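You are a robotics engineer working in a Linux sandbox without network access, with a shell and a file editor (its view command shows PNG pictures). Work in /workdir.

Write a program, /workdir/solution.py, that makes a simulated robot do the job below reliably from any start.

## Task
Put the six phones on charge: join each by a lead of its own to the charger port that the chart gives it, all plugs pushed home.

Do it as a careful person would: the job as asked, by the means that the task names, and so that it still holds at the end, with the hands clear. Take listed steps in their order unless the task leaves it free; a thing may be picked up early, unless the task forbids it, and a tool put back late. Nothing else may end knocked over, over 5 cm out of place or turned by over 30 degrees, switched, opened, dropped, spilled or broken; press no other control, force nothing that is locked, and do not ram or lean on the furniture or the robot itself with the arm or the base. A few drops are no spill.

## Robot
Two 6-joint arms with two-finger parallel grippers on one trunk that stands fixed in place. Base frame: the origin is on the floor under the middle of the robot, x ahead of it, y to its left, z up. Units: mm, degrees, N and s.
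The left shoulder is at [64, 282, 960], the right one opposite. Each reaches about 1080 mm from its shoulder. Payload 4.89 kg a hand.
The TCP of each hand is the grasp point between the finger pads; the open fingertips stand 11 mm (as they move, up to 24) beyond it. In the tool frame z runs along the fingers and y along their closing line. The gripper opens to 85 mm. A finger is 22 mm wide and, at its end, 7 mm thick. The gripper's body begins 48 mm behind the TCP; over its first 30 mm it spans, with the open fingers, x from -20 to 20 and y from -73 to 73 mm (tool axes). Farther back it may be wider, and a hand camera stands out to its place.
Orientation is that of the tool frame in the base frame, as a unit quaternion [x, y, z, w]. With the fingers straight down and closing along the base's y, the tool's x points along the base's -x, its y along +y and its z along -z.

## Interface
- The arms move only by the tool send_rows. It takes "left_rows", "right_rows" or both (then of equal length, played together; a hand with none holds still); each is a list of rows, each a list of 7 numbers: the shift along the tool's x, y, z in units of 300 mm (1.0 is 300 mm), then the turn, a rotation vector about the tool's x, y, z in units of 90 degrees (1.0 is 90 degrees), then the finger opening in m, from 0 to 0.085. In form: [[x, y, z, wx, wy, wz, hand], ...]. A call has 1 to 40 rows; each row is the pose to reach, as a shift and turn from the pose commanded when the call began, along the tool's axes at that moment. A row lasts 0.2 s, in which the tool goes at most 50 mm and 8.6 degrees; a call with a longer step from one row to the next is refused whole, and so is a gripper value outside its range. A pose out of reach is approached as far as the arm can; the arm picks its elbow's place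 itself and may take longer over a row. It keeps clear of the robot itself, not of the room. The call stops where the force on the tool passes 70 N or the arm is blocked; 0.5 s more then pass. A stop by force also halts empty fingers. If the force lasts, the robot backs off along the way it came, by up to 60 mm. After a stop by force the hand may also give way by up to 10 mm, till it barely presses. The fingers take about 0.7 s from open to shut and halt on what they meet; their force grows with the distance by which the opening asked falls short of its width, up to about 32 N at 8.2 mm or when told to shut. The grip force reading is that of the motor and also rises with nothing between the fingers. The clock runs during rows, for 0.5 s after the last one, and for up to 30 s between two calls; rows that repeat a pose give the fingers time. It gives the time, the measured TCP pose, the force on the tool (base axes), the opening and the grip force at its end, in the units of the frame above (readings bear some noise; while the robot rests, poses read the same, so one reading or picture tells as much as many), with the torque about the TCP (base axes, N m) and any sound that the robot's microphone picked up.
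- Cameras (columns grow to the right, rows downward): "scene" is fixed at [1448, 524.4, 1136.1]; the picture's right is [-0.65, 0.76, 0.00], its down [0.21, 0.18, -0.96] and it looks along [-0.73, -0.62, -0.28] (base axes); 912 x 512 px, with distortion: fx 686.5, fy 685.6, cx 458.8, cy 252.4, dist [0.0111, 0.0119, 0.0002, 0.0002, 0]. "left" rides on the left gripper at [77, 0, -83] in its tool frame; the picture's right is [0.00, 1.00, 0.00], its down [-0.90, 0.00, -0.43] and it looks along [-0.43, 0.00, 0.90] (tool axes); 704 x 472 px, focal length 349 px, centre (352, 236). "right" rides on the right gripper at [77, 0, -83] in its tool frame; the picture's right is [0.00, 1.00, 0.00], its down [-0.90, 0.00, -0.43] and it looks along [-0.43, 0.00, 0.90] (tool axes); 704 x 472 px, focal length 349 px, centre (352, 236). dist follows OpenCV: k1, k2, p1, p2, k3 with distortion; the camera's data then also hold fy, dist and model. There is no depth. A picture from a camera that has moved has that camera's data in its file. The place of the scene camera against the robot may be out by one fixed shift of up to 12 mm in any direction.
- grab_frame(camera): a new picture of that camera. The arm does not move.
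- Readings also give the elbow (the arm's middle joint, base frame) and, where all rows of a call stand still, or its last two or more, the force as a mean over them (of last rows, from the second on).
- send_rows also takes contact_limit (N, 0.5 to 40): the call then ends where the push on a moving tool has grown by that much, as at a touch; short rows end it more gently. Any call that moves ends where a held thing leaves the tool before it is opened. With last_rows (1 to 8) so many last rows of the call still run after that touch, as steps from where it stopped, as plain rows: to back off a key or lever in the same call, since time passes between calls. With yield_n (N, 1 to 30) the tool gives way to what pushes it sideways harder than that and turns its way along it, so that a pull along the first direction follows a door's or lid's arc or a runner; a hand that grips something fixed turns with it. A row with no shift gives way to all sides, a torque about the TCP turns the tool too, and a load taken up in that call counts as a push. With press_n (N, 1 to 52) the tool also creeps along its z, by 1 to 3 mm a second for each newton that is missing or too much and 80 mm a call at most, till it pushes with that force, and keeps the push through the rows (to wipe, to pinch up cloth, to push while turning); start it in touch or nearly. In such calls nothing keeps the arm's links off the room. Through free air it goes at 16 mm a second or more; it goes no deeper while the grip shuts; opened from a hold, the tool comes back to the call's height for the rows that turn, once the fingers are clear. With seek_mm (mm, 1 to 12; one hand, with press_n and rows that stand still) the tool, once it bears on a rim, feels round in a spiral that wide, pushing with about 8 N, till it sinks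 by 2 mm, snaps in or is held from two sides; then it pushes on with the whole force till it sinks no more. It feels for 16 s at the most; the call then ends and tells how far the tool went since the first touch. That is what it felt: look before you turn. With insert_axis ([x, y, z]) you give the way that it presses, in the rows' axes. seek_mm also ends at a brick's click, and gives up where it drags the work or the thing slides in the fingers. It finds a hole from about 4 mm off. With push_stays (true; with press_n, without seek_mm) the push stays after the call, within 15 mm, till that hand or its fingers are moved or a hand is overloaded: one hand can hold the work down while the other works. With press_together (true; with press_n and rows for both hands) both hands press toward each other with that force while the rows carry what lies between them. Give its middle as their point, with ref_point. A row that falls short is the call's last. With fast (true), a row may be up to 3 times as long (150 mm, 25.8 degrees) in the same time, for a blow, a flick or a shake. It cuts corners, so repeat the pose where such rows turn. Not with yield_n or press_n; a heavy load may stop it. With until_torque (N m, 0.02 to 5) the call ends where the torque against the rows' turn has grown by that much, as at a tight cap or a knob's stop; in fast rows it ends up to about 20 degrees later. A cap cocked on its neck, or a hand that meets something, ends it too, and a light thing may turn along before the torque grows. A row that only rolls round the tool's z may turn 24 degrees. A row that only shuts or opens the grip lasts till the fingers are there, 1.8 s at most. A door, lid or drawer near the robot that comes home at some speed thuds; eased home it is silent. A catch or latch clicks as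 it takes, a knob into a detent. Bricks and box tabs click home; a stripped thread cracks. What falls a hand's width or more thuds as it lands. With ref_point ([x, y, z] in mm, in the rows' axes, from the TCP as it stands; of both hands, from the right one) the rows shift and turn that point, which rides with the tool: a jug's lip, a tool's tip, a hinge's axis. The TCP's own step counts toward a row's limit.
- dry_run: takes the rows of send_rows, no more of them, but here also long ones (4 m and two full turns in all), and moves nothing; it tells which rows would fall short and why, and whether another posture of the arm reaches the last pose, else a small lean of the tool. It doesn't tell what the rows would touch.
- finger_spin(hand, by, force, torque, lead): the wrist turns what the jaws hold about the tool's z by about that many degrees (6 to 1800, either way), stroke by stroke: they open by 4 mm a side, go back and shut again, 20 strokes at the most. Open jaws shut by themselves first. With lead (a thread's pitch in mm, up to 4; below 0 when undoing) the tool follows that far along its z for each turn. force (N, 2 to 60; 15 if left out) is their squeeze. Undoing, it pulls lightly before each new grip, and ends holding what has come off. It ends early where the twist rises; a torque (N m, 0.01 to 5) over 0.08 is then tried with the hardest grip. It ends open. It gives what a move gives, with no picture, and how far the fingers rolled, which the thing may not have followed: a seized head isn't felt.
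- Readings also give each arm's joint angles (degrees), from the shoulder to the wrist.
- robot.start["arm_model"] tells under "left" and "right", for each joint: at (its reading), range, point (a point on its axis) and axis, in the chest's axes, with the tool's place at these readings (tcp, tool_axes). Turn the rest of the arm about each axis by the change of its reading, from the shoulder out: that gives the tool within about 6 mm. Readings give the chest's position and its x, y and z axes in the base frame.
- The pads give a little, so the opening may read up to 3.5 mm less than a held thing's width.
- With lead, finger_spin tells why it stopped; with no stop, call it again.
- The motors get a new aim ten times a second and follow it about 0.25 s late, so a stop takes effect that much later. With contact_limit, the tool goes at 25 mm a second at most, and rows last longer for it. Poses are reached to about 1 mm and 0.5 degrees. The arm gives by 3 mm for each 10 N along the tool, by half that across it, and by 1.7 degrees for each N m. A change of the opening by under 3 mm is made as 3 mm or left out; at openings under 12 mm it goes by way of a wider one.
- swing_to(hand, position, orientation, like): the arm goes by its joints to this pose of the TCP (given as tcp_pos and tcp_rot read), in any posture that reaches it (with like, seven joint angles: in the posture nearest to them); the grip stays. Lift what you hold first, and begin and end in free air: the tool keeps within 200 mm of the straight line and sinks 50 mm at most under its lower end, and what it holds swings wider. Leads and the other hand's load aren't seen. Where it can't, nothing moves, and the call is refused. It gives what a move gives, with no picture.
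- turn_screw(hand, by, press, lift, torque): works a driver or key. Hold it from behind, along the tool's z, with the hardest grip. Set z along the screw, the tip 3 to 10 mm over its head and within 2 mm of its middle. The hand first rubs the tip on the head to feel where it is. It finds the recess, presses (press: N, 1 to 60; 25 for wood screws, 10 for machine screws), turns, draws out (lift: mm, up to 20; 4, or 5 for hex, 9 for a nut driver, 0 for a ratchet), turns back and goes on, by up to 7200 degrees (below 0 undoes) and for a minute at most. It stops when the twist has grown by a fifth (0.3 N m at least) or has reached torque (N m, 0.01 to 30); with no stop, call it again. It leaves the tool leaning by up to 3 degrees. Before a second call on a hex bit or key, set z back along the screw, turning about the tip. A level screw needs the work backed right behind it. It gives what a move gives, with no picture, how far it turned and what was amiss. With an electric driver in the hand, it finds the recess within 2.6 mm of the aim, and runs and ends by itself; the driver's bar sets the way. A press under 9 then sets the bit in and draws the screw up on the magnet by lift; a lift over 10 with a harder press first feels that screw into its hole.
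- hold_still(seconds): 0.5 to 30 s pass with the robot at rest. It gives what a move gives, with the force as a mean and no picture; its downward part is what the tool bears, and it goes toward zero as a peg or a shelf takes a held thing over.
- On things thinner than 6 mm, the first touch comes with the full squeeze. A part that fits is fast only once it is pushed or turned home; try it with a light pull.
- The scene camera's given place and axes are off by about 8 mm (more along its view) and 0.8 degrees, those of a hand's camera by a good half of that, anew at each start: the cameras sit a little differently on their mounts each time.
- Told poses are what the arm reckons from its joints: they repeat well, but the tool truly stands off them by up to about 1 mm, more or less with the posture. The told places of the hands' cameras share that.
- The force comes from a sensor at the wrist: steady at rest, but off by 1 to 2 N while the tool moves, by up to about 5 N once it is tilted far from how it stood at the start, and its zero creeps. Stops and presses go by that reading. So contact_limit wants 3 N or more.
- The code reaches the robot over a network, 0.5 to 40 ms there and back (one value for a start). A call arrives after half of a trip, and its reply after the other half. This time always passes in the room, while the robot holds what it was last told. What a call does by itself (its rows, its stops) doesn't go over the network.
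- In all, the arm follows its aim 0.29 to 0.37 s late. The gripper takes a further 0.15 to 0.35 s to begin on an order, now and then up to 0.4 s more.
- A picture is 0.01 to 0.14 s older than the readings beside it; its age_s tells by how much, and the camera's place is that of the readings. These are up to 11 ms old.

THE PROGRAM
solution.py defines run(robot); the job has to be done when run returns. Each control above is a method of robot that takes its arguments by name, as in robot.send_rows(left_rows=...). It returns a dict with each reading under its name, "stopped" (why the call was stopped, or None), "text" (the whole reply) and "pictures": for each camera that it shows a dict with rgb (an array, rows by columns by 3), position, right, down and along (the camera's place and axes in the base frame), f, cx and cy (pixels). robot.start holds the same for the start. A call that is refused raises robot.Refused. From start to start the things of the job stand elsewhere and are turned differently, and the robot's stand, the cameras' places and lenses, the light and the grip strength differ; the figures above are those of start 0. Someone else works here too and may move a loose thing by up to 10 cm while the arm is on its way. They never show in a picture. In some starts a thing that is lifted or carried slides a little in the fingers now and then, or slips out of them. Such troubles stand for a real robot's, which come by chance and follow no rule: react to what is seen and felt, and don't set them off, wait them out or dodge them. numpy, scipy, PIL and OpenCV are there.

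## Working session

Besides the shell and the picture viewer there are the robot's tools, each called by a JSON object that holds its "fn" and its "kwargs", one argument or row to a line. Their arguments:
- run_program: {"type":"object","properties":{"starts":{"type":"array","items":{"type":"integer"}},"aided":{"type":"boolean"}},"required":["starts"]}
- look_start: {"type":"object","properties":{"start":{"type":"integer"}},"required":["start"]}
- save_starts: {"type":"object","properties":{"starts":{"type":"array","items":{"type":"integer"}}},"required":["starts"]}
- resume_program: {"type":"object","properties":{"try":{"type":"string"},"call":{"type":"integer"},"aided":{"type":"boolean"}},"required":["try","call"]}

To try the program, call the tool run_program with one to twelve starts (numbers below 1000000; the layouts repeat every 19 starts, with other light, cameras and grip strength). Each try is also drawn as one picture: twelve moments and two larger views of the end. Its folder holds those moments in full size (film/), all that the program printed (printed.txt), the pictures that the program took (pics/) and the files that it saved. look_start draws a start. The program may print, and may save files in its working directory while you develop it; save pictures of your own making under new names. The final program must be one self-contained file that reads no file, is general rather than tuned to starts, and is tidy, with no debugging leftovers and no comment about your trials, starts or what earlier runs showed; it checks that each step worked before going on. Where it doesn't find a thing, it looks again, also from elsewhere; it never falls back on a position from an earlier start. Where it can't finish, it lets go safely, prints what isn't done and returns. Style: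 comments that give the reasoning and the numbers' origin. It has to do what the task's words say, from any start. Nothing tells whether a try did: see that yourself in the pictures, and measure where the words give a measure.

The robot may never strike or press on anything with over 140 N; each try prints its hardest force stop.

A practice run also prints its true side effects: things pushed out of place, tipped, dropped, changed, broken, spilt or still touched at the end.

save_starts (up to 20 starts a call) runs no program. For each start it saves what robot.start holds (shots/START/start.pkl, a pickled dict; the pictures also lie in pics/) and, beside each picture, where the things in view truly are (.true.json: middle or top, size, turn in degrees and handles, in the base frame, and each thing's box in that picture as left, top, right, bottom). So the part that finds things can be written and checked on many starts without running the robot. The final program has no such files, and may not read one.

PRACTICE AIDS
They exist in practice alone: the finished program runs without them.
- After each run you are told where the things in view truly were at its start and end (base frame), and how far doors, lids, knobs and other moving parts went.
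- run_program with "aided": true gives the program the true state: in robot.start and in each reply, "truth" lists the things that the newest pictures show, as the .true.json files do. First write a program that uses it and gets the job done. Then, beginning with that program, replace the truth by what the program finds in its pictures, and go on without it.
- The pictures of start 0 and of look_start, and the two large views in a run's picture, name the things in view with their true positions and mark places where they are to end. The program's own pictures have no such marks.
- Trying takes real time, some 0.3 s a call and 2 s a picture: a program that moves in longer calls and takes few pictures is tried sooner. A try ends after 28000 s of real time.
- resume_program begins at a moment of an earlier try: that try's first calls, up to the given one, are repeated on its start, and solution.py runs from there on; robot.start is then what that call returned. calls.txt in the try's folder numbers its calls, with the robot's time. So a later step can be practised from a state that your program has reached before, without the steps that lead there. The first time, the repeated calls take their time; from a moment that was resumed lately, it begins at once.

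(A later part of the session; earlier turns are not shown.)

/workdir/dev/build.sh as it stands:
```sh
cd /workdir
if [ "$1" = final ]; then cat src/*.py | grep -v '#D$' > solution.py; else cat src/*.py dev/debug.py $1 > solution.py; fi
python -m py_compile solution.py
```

```bash
cd /workdir; sed -n 1,230p src/70_job.py
```

```text
# ------------------------------------------------------------------------------------ the job

class Job(Handler):
    """Chooses what to do next from fresh pictures, one plug at a time."""

    # Stands for a view of all the leads: from above, and from either side.
    OVERVIEWS = np.array([(-10, 95, 290, 0, 10, 0), (-180, 90, 260, 0, 10, 20), (80, 70, 250, 0, 10, 8)])
    # The order of the leads, counted from the robot.  The two farthest are out of reach and have
    # to be slid nearer, so the one before them goes first and makes room.
    SEQUENCE = (3, 4, 5, 2, 1, 0)

    def __init__(self, robot):
        super().__init__(robot)
        self.troubles = 0
        self.top = None  # the last overview
        self.subject = None  # the end that is being dealt with
        self.suspects = []  # seated ends of which one has come loose, the likeliest first

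    def overview(self):
        """Look at all the leads, and bring what is known of their ends up to date."""
        # After each trouble the stands shift, so that other things are hidden than before.
        stands = self.OVERVIEWS + [(0, -25, 20)[self.troubles % 3], 0, 0, 0, 0, 0]
        top = self.top = Tabletop(self.look_around(stands[:1])[0], self.station)
        # Plugs that are in their holes appear in the picture too, shifted by their height.
        seated = [top.as_seen(end.plug.at(back)) for end in self.seated() for back in (6, 18, 30)]
        sources = {plug: top for plug in top.plugs()
                   if all(np.linalg.norm(plug.middle - place) > 11 for place in seated)}
        if sum(plug.score > 0.62 for plug in sources) < len(self.holes) - len(self.seated()):
            overlay = Overlay([top] + [Tabletop(view, self.station) for view in self.look_around(stands[1:])])
            log('  single', list(sources))  #D
            # What only the first picture shows is in the air, and so more often a cable.
            for plug in sources:
                plug.score -= 0.08
            sources.update({plug: overlay for plug in overlay.plugs()})
            log('  overlay', [plug for plug in sources if sources[plug] is overlay])  #D
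        self.adopt(top, self.follow(distinct(sources), sources))
        log('overview', [end.plug if end.plug in sources else ('?', end.plug, end.hint and end.hint[0]) for end in self.loose()])  #D
        return top

    def follow(self, plugs, sources):
        """Match the known loose ends with the plugs now seen; return the plugs left over.

        Most plugs stay where they were, so the cost soon levels off with distance: one that was
        dragged far cannot take the place of one that lies still.  An end may also be hidden, but
        that grows less likely with each close look that does not find it.
        """
        loose = self.loose()
        costs = np.zeros((len(loose), len(plugs) + len(loose)))
        for row, end in enumerate(loose):
            costs[row] = 1.35 + 0.3 * min(len(end.searched), 2)
            for column, plug in enumerate(plugs):
                distance = np.linalg.norm(plug.middle - sources[plug].as_seen(end.plug.middle))
                tried = sum(np.linalg.norm(plug.middle - place) < 15 for place in end.searched)
                costs[row, column] = (1 - np.exp(-distance / 25) + distance / 900 + 0.8 * tried
                                      + abs(wrapped(plug.heading - end.plug.heading)) / 900
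                                      + 3 * max(0.62 - plug.score, 0) + 0.9 * (plug.white != end.white)
                                      + 0.3 * (plug.kind is not end.kind))
        columns = linear_sum_assignment(costs)[1]
        for end, column in zip(loose, columns):
            end.hint = None
            if column < len(plugs):
                source = sources[plugs[column]]
                plugs[column].white = end.white
                plug = source.plug_near(plugs[column], [end.kind])
                sources[plug] = source  #D
                if min(plug.score, plugs[column].score) > 0.56:
                    end.plug, end.eye = plug, source.eye
                else:
                    end.hint = plug, source.eye
        return [plug for column, plug in enumerate(plugs) if column not in columns]

    def adopt(self, top, plugs):
        """Make leads of those plugs that a cable is seen to join.

        Where two cables run together, it helps that a lead's ends mostly lie near each other.
        """
        wide, small = ([plug for plug in plugs if plug.kind is kind and plug.score > 0.5]
                       for kind in (WIDE, SMALL))
        if len(self.ends) >= len(self.holes) or not wide or not small:
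            return
        likely = np.array([[
            (link + np.exp(-np.linalg.norm(one.middle - other.middle) / 80)
             + 3 * min(one.score, other.score, 0.65)) * (one.white == other.white)
            for link, other in zip(top.links(one.cable_end, one.heading, one.white, small), small)]
            for one in wide])
        log('adopt', wide, small, likely * 10)  #D
        for row, column in sorted(zip(*linear_sum_assignment(likely, maximize=True)),
                                  key=lambda pair: -likely[pair]):
            if likely[row, column] > 2.35 and len(self.ends) < len(self.holes):
                one, other = End(wide[row], top.eye), End(small[column], top.eye)
                one.twin, other.twin = other, one
                self.ends += [one, other]

    def before_port(self, port, places, aside=0.0, ahead=0.0):
        """Which of these places a plug in that port would put out of the fingers' reach, give or
        take the margins."""
        offsets = places - port.place
        return ((abs(offsets @ self.station.across) < 21 + aside)
                & (offsets @ self.station.ahead < 50 + ahead))

    def in_the_way(self, plug, goals, other):
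        """For which goals the plug, or the cable that it trails, would close in on the other."""
        spine = other.spine()[0][::3, :2]
        path = np.array([plug.at(back) + share * (1 - back / 130) * (goals - plug.middle)
                         for back in (5, 20, 45, 70) for share in (0, 0.25, 0.5, 0.75, 1)])[..., :2]
        apart = np.linalg.norm(path[..., None, :] - spine, axis=-1).min(-1).reshape(4, 5, -1)
        room = np.array([25, 25, 12, 12])[:, None]
        return (apart[:, 1:].min(1) < np.minimum(room, apart[:, 0] - 1)).any(0) | (apart[:2, -1].min(0) < 23)

    def wrong_side(self, end, places):
        """At which of these places an end would lie crossed with its twin.

        The cables keep the bend that they were laid out with, which has the wide plug on the right
        as seen from the tips.  Against that bend, the cable tends to turn a loose plug on its edge.
        """
        right = (places - end.twin.plug.middle) @ direction(end.twin.plug.heading - 90)
        return (right if end.kind is WIDE else -right) < 0

    def better_place(self, end, top, pitches, port=None, claims=(), slack=0.0):
        """The plug as it would lie at the nearest place where it can be taken with ease.

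        It keeps clear of `port`, and of the ways that other plugs claim for themselves.  With
        `slack` it may still lie so far out of reach.
        """
        station, plug = self.station, end.plug
        places = grid(station.at(0, 0, end.kind.height / 2), station.across, station.ahead,
                      np.arange(-215, 230, 5), np.arange(36, 190, 5)).reshape(-1, 3)
        clutter = np.where(top.on_table > 0, top.cover, 1).astype(np.float32)
        cv2.line(clutter, *top.cells(plug.at(np.array([[-8], [55]]))).round().astype(int).tolist(),
                 0, int(22 / top.STEP))
        clutter = cv2.blur(clutter, (int(40 / top.STEP), int(36 / top.STEP)))
        distances = np.linalg.norm((places - plug.middle)[:, :2], axis=1)
        costs = distances + 200 * top.read(clutter, places[None])[0]
        # A plug that keeps springing back is slid farther each time.
        costs += 1000 * (distances < 15 + 10 * np.clip(end.shifts - 2, 0, 4))
        # Close to the charger, the cables from the phones hang in the hand's way.
        costs += np.maximum(55 - station.local(places)[:, 1], 0)
        # Pushed back along its own cable, a plug tends to swing round or to spring back.
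        costs += np.maximum((places - plug.middle) @ direction(plug.heading), 0)
        for hole in self.holes:
            if hole is port or hole.kind is WIDE and hole.end:
                costs += 1000 * self.before_port(hole, places, 9, 9)
            if hole.kind is WIDE and hole.end:
                # The way there must not cross a seated plug, and had better not cross its cable.
                here, there = (station.local(where) - station.local(hole.place) for where in (plug.middle, places))
                crossing = here[1] + (there[:, 1] - here[1]) * abs(here[0]) / (abs(here[0] - there[:, 0]) + 1e-6)
                costs += (here[0] * there[:, 0] < 0) * np.where(crossing < 65, 1000, 40)
        costs += 100 * self.wrong_side(end, places) * (np.linalg.norm(plug.middle - end.twin.plug.middle) < 90)
        for other in self.loose():
            if other is not end:
                claimed = any(other is claimant for claimant, _ in claims)
                costs += (1000 if claimed else 90) * self.in_the_way(plug, places, other.plug)
        # Some reach is kept in hand, and more for a plug that has sprung back or lagged before.
        outward = (6 + 5 * min(end.shifts, 4) - slack) * station.across
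        off_square = wrapped(plug.heading - station.heading)
        turn = np.clip(np.clip(off_square, -30, 15) - off_square, -50, 50)
        for index in np.argsort(costs):
            laid = plug.moved(places[index] - plug.middle, turn)
            farther = laid.moved(outward)
            if (self.overreach(farther) < 70 and self.plan_grasp(farther, pitches, [], EASY)
                    and (slack or self.plan_grasp(laid, pitches, self.seated(), EASY))
                    and not any(self.in_the_way(claimant.plug, goal[None], laid)[0]
                                for claimant, goal in claims)):
                return laid
        raise Trouble('there is no room for the %s plug' % end.kind.name)

    def shift(self, end, top, close, pitches, port=None, claims=(), slack=0.0):
        """Slide a plug toward a better place, or else first a plug that lies in its way there."""
        goal = self.better_place(end, top, pitches, port, claims, slack)
        log('shift', end.plug, 'to', goal)  #D
        claims = [*claims, (end, goal.middle)]
        in_the_way = [other for other in self.loose() if all(other is not one for one, _ in claims)
                      and other.shifts < 5 and other.failures < 3
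                      and self.in_the_way(end.plug, goal.middle[None], other.plug)[0]]
        if in_the_way and len(claims) < 4:
            other = min(in_the_way, key=lambda other: np.linalg.norm(other.plug.middle - end.plug.middle))
            return self.shift(other, top, None, [0], port, claims)
        self.subject = end
        end.shifts, end.fumbles = end.shifts + 1, 0
        close = close or self.look_at(end)
        shift, turn = (goal.middle - end.plug.middle) * [1, 1, 0], wrapped(goal.heading - end.plug.heading)
        # Over a longer stroke the fingertip would creep off the plug.
        share = 1 / max(1, np.linalg.norm(shift) / 80, abs(turn) / 50)
        self.slide(end, share * shift, share * turn, close)

    def stand_in(self, end, hole):
        """The hole that an end goes into first, on its way to this one; None if it finds no room.

        An upright hand has to reach it.  And the cable from a port must not come to lie along its
        lead's small plug, so in that case the wide plug waits in the next port.
        """
        spares = [other for other in self.holes
                  if other.kind is hole.kind and not other.end and self.pitches_for(other)]
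        if hole not in spares:
            return min(spares, key=lambda other: np.linalg.norm(other.place - hole.partner.place), default=None)
        if end.kind is SMALL or end.twin.hole:
            return hole
        side = np.sign(self.across(end.plug.middle) - self.across(end.twin.plug.middle))
        spares = [other for other in spares if np.linalg.norm(other.place - hole.place) < 1.5 * PORT_PITCH
                  and side * (self.across(other.place) - self.across(end.twin.plug.middle)) > 30]
        in_line = self.before_port(hole, end.twin.plug.middle, 9, np.inf)
        return spares[0] if in_line and spares else hole

    def choose(self):
        """The end to deal with next and its hole; of a fresh lead, the wide end.

        A lead that is begun is finished at once, before other cables come to lie on its free end.
        The free leads go to the free pairs of holes in the order in which they lie, so that the
        fewest cross.
        """
        ports = sorted((hole for hole in self.holes if hole.kind is WIDE),
                       key=lambda port: self.across(port.place + port.partner.place))

        def turn(hole):
            """A phone beyond easy reach needs another one as its stand-in, so it cannot be late."""
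            port = hole if hole.kind is WIDE else hole.partner
            usual = self.SEQUENCE.index(ports.index(port))
            return usual if self.pitches_for(port.partner) else min(usual, 2.4)

        moves = [(turn(end.twin.goal) / 10 - 1, end, end.twin.goal.partner)
                 for end in self.loose() if end.twin.hole]
        # A plug stays in its stand-in until the far leads are done, as its loop would be in the way.
        moves += [(2.5, end, end.goal) for end in self.seated() if end.hole is not end.goal]
        goals = [end.goal for end in self.seated()]
        free = [port for port in ports if port not in goals and port.partner not in goals]
        leads = [end for end in self.loose() if end.kind is WIDE and not end.twin.hole]
        if free and leads:
            gaps = [[self.across((end.plug.middle + end.twin.plug.middle) / 2)
```

```bash
cd /workdir; sed -n 231,440p src/70_job.py
```

```text
                     - (ports.index(port) - 2.5) * PHONE_PITCH for port in free] for end in leads]
            moves += [(turn(free[column]), leads[row], free[column])
                      for row, column in zip(*linear_sum_assignment(np.square(gaps)))]
        moves = [move for move in moves if not move[2].end]
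        if not moves:
            raise Trouble('no free lead is to be seen')
        return min(moves, key=lambda move: move[0] + 0.4 * max(move[1].failures - 6, 0) ** 2)[1:]

    def small_goes_first(self, wide, port):
        """Whether a fresh lead is better begun at its small end.

        The end that waits is drawn up to 30 mm toward the charger, and must not get under a plug
        there.  And of a far lead, the nearer end clears the way for the other.
        """
        def cornered(end, ports):
            return any(self.before_port(hole, end.plug.middle, 10, 30) for hole in ports)

        small = wide.twin
        filled = [end.hole for end in self.seated() if end.kind is WIDE]
        if port.partner.end or abs(wide.failures - small.failures) > 2:
            return wide.failures > small.failures and not port.partner.end
        return (self.overreach(wide.plug) > max(self.overreach(small.plug), 0)
                or cornered(small, filled + [self.stand_in(wide, port) or port]) and not cornered(wide, filled))

    def check_seat(self):
        """After a pop, find the plug that has come loose: put in the likeliest afresh."""
        end = self.subject = self.suspects[0]
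        hole = end.hole
        if not (hole and self.draw_out(end)):
            self.suspects.clear()
        del self.suspects[:1]
        if hole:
            self.insert(hole)

    def inspect(self):
        """Look at the seated plugs from close by, and suspect the one that stands most askew.

        A plug that is fast has 2 degrees of play sideways and 4 up and down; one that was levered
        out of its seat, which makes no sound, stands 6 degrees askew or more.
        """
        views = self.look_around([(across, -25, 150, 0, 0, 0) for across in range(-230, 200, 70)])
        worst = 1.0
        for end in self.seated():
            nearest = sorted(views, key=lambda view: abs(self.across(view.pos) - self.across(end.hole.place)))
            plug = as_seated(Plug(end.kind, end.hole.place, self.station.heading, end.white, 1.0), nearest[:3])
            skew = np.hypot(wrapped(plug.heading - self.station.heading) / 3.6, plug.tilt / 11)
            # The flanks of a black plug in deep shade still score 0.4.
            amiss = skew if plug.score > 0.2 else 1.5
            log('inspect', end.hole.name, plug, '%.2f' % amiss, [(t['yaw'], t['tilt']) for t in self.truths(end.hole.place + 7 * self.station.ahead)])  #D
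            if amiss > worst and end.doubts < 2:
                worst, self.suspects = amiss, [end]
                end.plug = Plug(end.kind, end.plug.front, plug.heading, end.white, 1.0)
        for end in self.suspects:
            end.doubts += 1
        return not self.suspects

    def resting_place(self, end, top):
        """How a plug that is in the fingers had best be laid on the table."""
        if not end.twin.hole:
            return self.better_place(end, top, [0])
        return end.plug.moved(self.open_spot(end, top) - end.plug.middle, self.station.heading - end.plug.heading)

    def evict(self, end, top):
        """Take a plug out of its hole for the time being, and lay it on the table."""
        log('evict', end.hole.name)  #D
        self.draw_out(end)
        self.put_down(self.resting_place(end, top))

    def open_spot(self, end, top):
        """The barest spot of the table where this end can be taken, and not far from its twin."""
        station = self.station
        places = grid(station.at(0, 0, end.kind.height / 2), station.across, station.ahead,
                      np.arange(-180, 110, 10), np.arange(90, 210, 10)).reshape(-1, 3)
        clutter = cv2.blur(np.where(top.on_table > 0, top.cover, 1).astype(np.float32), (int(70 / top.STEP),) * 2)
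        # The twin goes back into its hole, and from 250 mm on it would drag this end along.
        apart = np.linalg.norm(places - end.twin.hole.place, axis=1)
        costs = (1500 * top.read(clutter, places[None])[0] + 40 * self.dice.random(len(places))
                 + 0.5 * apart + 6 * np.maximum(apart - 250, 0) + 80 * self.wrong_side(end, places))
        costs += 1000 * (np.linalg.norm((places - self.hand.shoulder)[:, :2], axis=1) > UPRIGHT_REACH - 20)
        return places[costs.argmin()]

    def set_free(self, end, top):
        """Make a plug that is lost or stuck fit to be taken; return False if there is no need.

        It is drawn into the open by its lead's other end.  If that cannot be had either, a plug
        that covers it is taken out for the time being.
        """
        if end.twin.hole and (len(end.searched) >= 3 or end.setbacks >= 4 or end.shifts >= 7):
            spot, hole = self.open_spot(end, top), end.twin.hole
            self.draw_out(end.twin)
            end.setbacks, end.shifts, end.fumbles, end.searched = 0, 0, 0, []
            self.hang_out(spot)
            self.insert(hole)
            return True
        for other in self.seated():
            if end.setbacks >= 4 and other.kind is WIDE and self.before_port(other.hole, end.plug.middle):
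                end.setbacks, end.searched = 0, []
                self.evict(other, top)
                return True
        return False

    def step(self):
        """Do the next thing toward filling a hole."""
        if self.hand.pops and not self.suspects:
            # Most often it was pulled out by its own cable, or else by one that the hand caught.
            place = self.hand.pops.pop(0)
            self.suspects = sorted(self.seated(), key=lambda end: (
                end.twin is not self.subject, np.linalg.norm(end.plug.middle - place)))
        if self.suspects:
            return self.check_seat()
        self.subject = None
        top = self.overview()
        end, hole = self.choose()
        self.subject = end
        if end.hole:
            self.draw_out(end)
            return self.insert(end.goal)
        if not end.twin.hole:
            # A leaning hand needs room, so a far plug is slid in before its own lead stands there.
            if self.overreach(end.plug) > 65 and end.shifts < 4 and end.failures < 3:
                return self.shift(end, top, None, [0], slack=30)
            if self.small_goes_first(end, hole):
                end, hole = end.twin, hole.partner
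        self.subject = end
        log('=====', end.plug, 'for', hole.name)  #D
        if self.set_free(end, top):
            return
        if hole.misses and hole.kind is SMALL:
            self.measure_again(hole)
            hole.misses = 0
        target = self.stand_in(end, hole)
        if not target:
            return self.evict(min((other for other in self.seated() if other.kind is hole.kind and self.pitches_for(other.hole)),
                                  key=lambda other: np.linalg.norm(other.hole.place - hole.partner.place)), top)
        pitches = self.pitches_for(target)
        # A loose plug right before the port would end up under the one that goes in there.
        for other in self.loose():
            if (hole.kind is WIDE and other is not end and other.shifts < 3 and other.failures < 3
                    and self.before_port(target, other.plug.middle)):
                return self.shift(other, top, None, [0], target)
        close = self.look_at(end)
        plan = functools.partial(self.plan_grasp, end.plug, pitches,
                                 [other for other in self.ends if other is not end])
        grasp = plan(PLAIN) or plan(PLAIN, shove=True) or end.shifts >= 4 and plan(np.inf)
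        if end.fumbles >= 2 or not grasp:
            return self.shift(end, top, close, pitches)
        aside, back, risk = self.way_in(end, grasp.over, grasp.axes, close, grasp)
        if end.shifts < 2 and (risk > 1.3 or self.hemmed(end.plug, close)):
            log('  hemmed')  #D
            return self.shift(end, top, close, pitches)
        end.fumbles += 1
        self.take(end, grasp, aside, back)
        end.goal = hole
        self.insert(target)

    def recover(self):
        """After a trouble: put away a plug that is still held, and lift the hand."""
        hand, hold = self.hand, self.hold
        end = hold and hold.end
        if end and not end.hole:
            below = np.append(self.held_front()[:2], self.station.table + end.kind.height / 2)
            if hold.source and hold.source is not end.goal:
                # It is safest back in its stand-in.  From its diagonal it rolls on till it is square.
                self.rise()
                hand.travel(leg(dwell=8))
                hold.roll *= abs(hand.gap - end.kind.width) > 0.5
                with contextlib.suppress(Trouble):
                    self.check_hold()
                    return self.insert(hold.source)
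            if hand.gap > 5:
                for place in (lambda: self.resting_place(end, self.top), lambda: end.plug):
                    with contextlib.suppress(Trouble):
                        return self.put_down(place())
            # It has slipped out, and lies somewhere below.
            end.plug = end.plug.moved(below - end.plug.front)
        self.let_go()

    def undone(self):
        """The ports that are not yet joined to their phones."""
        return [hole for hole in self.holes
                if hole.kind is WIDE and not (hole.end and hole.end.twin.hole is hole.partner)]

    def work(self):
        """Go on until all is done and has been checked, or troubles will not cease."""
        self.survey()
        log('pitches', [(hole.name, self.pitches_for(hole)) for hole in self.holes])  #D
        for _ in range(150):
            try:
                if self.troubles > 40 or not (self.undone() or self.suspects or self.hand.pops) and self.inspect():
                    return
                self.step()
            except Trouble as trouble:
                log('TROUBLE', trouble)  #D
                self.troubles += 1
                if self.subject:
                    self.subject.failures += 1
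                    self.subject.setbacks += 1
                self.recover()


def run(robot):
    job = Job(robot)
    try:
        job.work()
        job.look_around(job.OVERVIEWS[:1])
    except Trouble as trouble:
        print('Stopped:', trouble)
    print('Not done:', [hole.name for hole in job.undone()])
```

```bash
cd /workdir; echo felt; grep -h '^felt' runs/03[4-8]*/log.txt | awk '{printf "%.1f ", $2}'; echo; echo again; for f in runs/0{27,28,29,3?}_*/log.txt; do awk -v f=$f '/^-- state/{s=1} /^socket/{ if (s) print f, $0; }' $f; done | head -30; echo contrasts; grep -h '^socket' runs/038*/log.txt | awk '{printf "%s ", $NF; if (NR%6==0) print ""}'; grep -h '^calibration' runs/038*/log.txt; grep -h '^inks' runs/038*/log.txt | tr '\n' ' '; sh dev/build.sh final; awk 'length>100' solution.py | wc -l; awk 'length>110' solution.py | wc -l; wc -l solution.py; python -c "import black" ; python -c "import pyflakes"; python --version
```

```text
felt
-0.8 -0.3 -1.1 -0.3 -0.0 -0.4 -0.7 -0.2 -0.2 -1.0 -0.9 -2.2 -1.1 -0.4 0.4 -0.6 0.0 1.0 -0.8 -0.0 -0.5 -0.1 -0.0 -0.0 -1.2 -0.9 -0.5 -1.8 -0.3 0.4 -0.8 0.4 0.0 0.7 0.0 -0.2 
again
contrasts
1.02 0.6 0.73 0.71 0.57 0.58 
0.67 0.47 0.52 0.45 0.3 0.38 
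1.44 0.39 0.6 0.67 0.42 0.57 
0.57 0.55 0.64 0.56 0.44 0.46 
0.88 0.56 0.72 0.7 0.49 0.56 
0.86 0.57 0.66 0.61 0.43 0.52 
0.94 0.62 0.7 0.71 0.48 0.47 
0.35 0.4 0.38 0.37 0.3 0.33 
1.08 0.28 0.55 0.64 0.4 0.51 
0.9 0.32 0.47 0.51 0.45 0.43 
0.91 0.4 0.55 0.55 0.44 0.45 
0.72 0.64 0.66 0.64 0.5 0.55 
calibration 3630 1188 [4.7 2.3 1.4] [ 0.4 -3.8  2.4] median px 0.14
calibration 3733 1421 [-4.4  1.5 -0.4] [-0.4  2.1  3.7] median px 0.24
calibration 3033 1000 [-0.3  1.8  0.7] [ 2.2  1.5 -6.2] median px 0.19
calibration 3612 1228 [2.8 6.  7.7] [-2.8  1.2 -3.5] median px 0.17
calibration 3397 1067 [ 2.8  3.3 -1.7] [ 3.3 -2.9 -5.2] median px 0.19
calibration 3857 1305 [ 0.4 -1.9 -9.5] [-1.3 -5.8  5.3] median px 0.13
calibration 3711 1153 [ 3.  -0.8 -5.2] [-2.2  3.  -0.4] median px 0.15
calibration 3325 1146 [-4.9 -2.3 10.6] [-4.4  3.5  1.3] median px 0.19
calibration 3822 1184 [-3.   1.3 -1.6] [ 0.7 -3.2 -0.9] median px 0.19
calibration 3631 1109 [ 0.8 -4.1  5.7] [ 4.7 -3.4 -2.1] median px 0.20
calibration 3928 1347 [ 0.  -2.9 -7.3] [-2.2  1.8  0.4] median px 0.16
calibration 3759 1266 [0.3 4.5 3.2] [-3.9  2.7  3.1] median px 0.13
inks [36.8 14.1] inks [31.6 12.5] inks [35.8 14.9] inks [35.2 14.1] inks [35.2 14.3] inks [34.8 13.4] inks [34.5 14.1] inks [30.  12.5] inks [35.8 14.1] inks [32.6 12.5] inks [32.7 12.5] inks [33.7 13.5] 92
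23
2061 solution.py
Python 3.13.15Traceback (most recent call last):
  File "<string>", line 1, in <module>
    import black
ModuleNotFoundError: No module named 'black'
Traceback (most recent call last):
  File "<string>", line 1, in <module>
    import pyflakes
ModuleNotFoundError: No module named 'pyflakes'
```

```bash
cd /workdir; cat dev/ed.py; grep -h '^chart rows' runs/038*/log.txt | cut -c1-200; grep -h '^ports' runs/038*/log.txt | grep -o '), [0-9.]*)' | tr -d '),' | tr '\n' ' '; grep -h '^rack' runs/038*/log.txt | cut -c1-30 | tr '\n' ' '; grep -h '^chart [0-9]' runs/038*/log.txt | cut -c1-12 | tr '\n' ' '
```

```text
"""tiny edit helpers"""
def sub(name, old, new, n=1):
    p='/workdir/src/'+name if '/' not in name else name; s=open(p).read()
    assert s.count(old)>=1, ('missing', old[:60])
    assert n!=1 or s.count(old)==1, ('ambiguous', old[:60], s.count(old))
    open(p,'w').write(s.replace(old,new))
def between(name, start, stop, new):
    """replace from `start` up to (not including) `stop` (None = end of file)"""
    p='/workdir/src/'+name if '/' not in name else name; s=open(p).read()
    assert s.count(start)==1, ('start', start, s.count(start))
    i=s.index(start); j=len(s) if stop is None else s.index(stop,i+1)
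    open(p,'w').write(s[:i]+new+s[j:])
B,C,S,H,P,V,K,J='10_base.py 20_camera.py 30_station.py 35_chart.py 40_plugs.py 50_survey.py 60_skills.py 70_job.py'.split()
chart rows 0.7226081 40.0 [4 2 5 3 0 1] [2.8 0.1 1.8 1.3 1.1 0.1] [ 7.7  4.3  8.3 11.   5.9  4.4] [164.8 160.5 157.4]
chart rows 0.7716998 40.0 [4 2 5 3 0 1] [2.6 0.  1.9 0.9 0.8 0.1] [ 7.3  4.3  8.3 11.   5.8  4.3] [199.2 194.7 186.8]
chart rows 0.74078584 40.0 [4 2 5 3 0 1] [1.8 0.  1.2 0.3 0.6 0.1] [ 7.3  4.3  8.5 10.9  6.   4.3] [184.6 177.  167.9]
chart rows 0.7129227 40.0 [4 2 5 3 0 1] [2.3 0.6 1.7 0.8 1.  0.1] [ 7.3  4.   8.8 11.   5.8  4.6] [226.6 210.7 191.4]
chart rows 0.7589689 40.0 [4 2 5 3 0 1] [2.2 0.  1.2 0.3 0.4 0.3] [ 7.1  4.2  8.6 11.   6.   4.4] [191.8 178.8 168.9]
chart rows 0.74833345 40.0 [4 2 5 3 0 1] [2.6 0.1 1.9 0.9 0.9 0.1] [ 7.4  4.2  8.4 10.9  5.8  4.4] [193.6 184.4 176. ]
chart rows 0.7643528 40.0 [4 2 5 3 0 1] [2.2 0.1 1.4 0.3 0.7 0.2] [ 7.2  4.2  8.5 10.8  5.9  4.2] [199.7 187.4 171.2]
chart rows 0.6951145 40.0 [4 2 5 3 0 1] [1.1 0.  0.2 1.1 0.3 0.2] [ 6.6  4.2  9.4 11.3  6.3  4.3] [185.1 180.  178.1]
chart rows 0.7605372 40.0 [4 2 5 3 0 1] [2.  0.1 1.  0.5 0.2 0.1] [ 7.3  4.3  8.6 10.9  6.2  4.4] [167.2 170.1 168.5]
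chart rows 0.75924623 40.0 [4 2 5 3 0 1] [2.1 0.1 1.6 0.4 1.6 0.1] [ 7.8  4.4  8.1 10.7  5.9  4.3] [161.5 155.6 143.9]
chart rows 0.74045324 40.0 [4 2 5 3 0 1] [2.6 0.  1.7 0.4 0.9 0.2] [ 7.5  4.1  8.3 10.7  5.8  4.1] [212.  210.7 203.1]
chart rows 0.72811127 40.0 [4 2 5 3 0 1] [1.9 0.  1.2 0.1 0.8 0.1] [ 7.2  4.3  8.5 10.9  5.9  4.3] [194.1 190.8 194.4]
 1.12  1.02  0.99  1.11  1.03  1.03  0.9  0.91  0.81  0.86  0.87  0.82  1.08  0.98  1.04  1.02  0.89  0.82  1.01  0.92  0.93  0.89  0.81  0.9  0.98  0.94  0.93  1.05  0.92  0.89  0.93  0.94  1.07  0.89  0.82  0.8  0.91  0.94  0.95  1.1  0.91  0.88  0.91  0.8  0.83  0.89  0.84  0.72  0.98  0.94  1.02  0.96  0.92  0.8  0.86  0.92  0.89  0.82  0.74  0.69  0.83  0.93  0.94  0.97  0.83  0.78  1.08  1.0  1.01  1.23  1.03  0.93 rack (0.5610334873199463, (arr rack (0.5776996612548828, (arr rack (0.5616894364356995, (arr rack (0.5737183094024658, (arr rack (0.567861795425415, (arra rack (0.5794239044189453, (arr rack (0.5766928195953369, (arr rack (0.5806598663330078, (arr rack (0.5276727080345154, (arr rack (0.5812839269638062, (arr rack (0.4585222005844116, (arr rack (0.5541850328445435, (arr rack (0.5064270496368408, (arr rack (0.5565378069877625, (arr rack (0.49188560247421265, (ar rack (0.5703989267349243, (arr rack (0.5571894645690918, (arr rack (0.5815770626068115, (arr rack (0.519386887550354, (arra rack (0.551495373249054, (arra rack (0.5311168432235718, (arr rack (0.5617259740829468, (arr rack (0.5822040438652039, (arr rack (0.6007599234580994, (arr chart 509 [  chart 763 [  chart 471 [  chart 563 [  chart 507 [  chart 669 [  chart 526 [  chart 592 [  chart 595 [  chart 536 [  chart 691 [  chart 622 [  
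```

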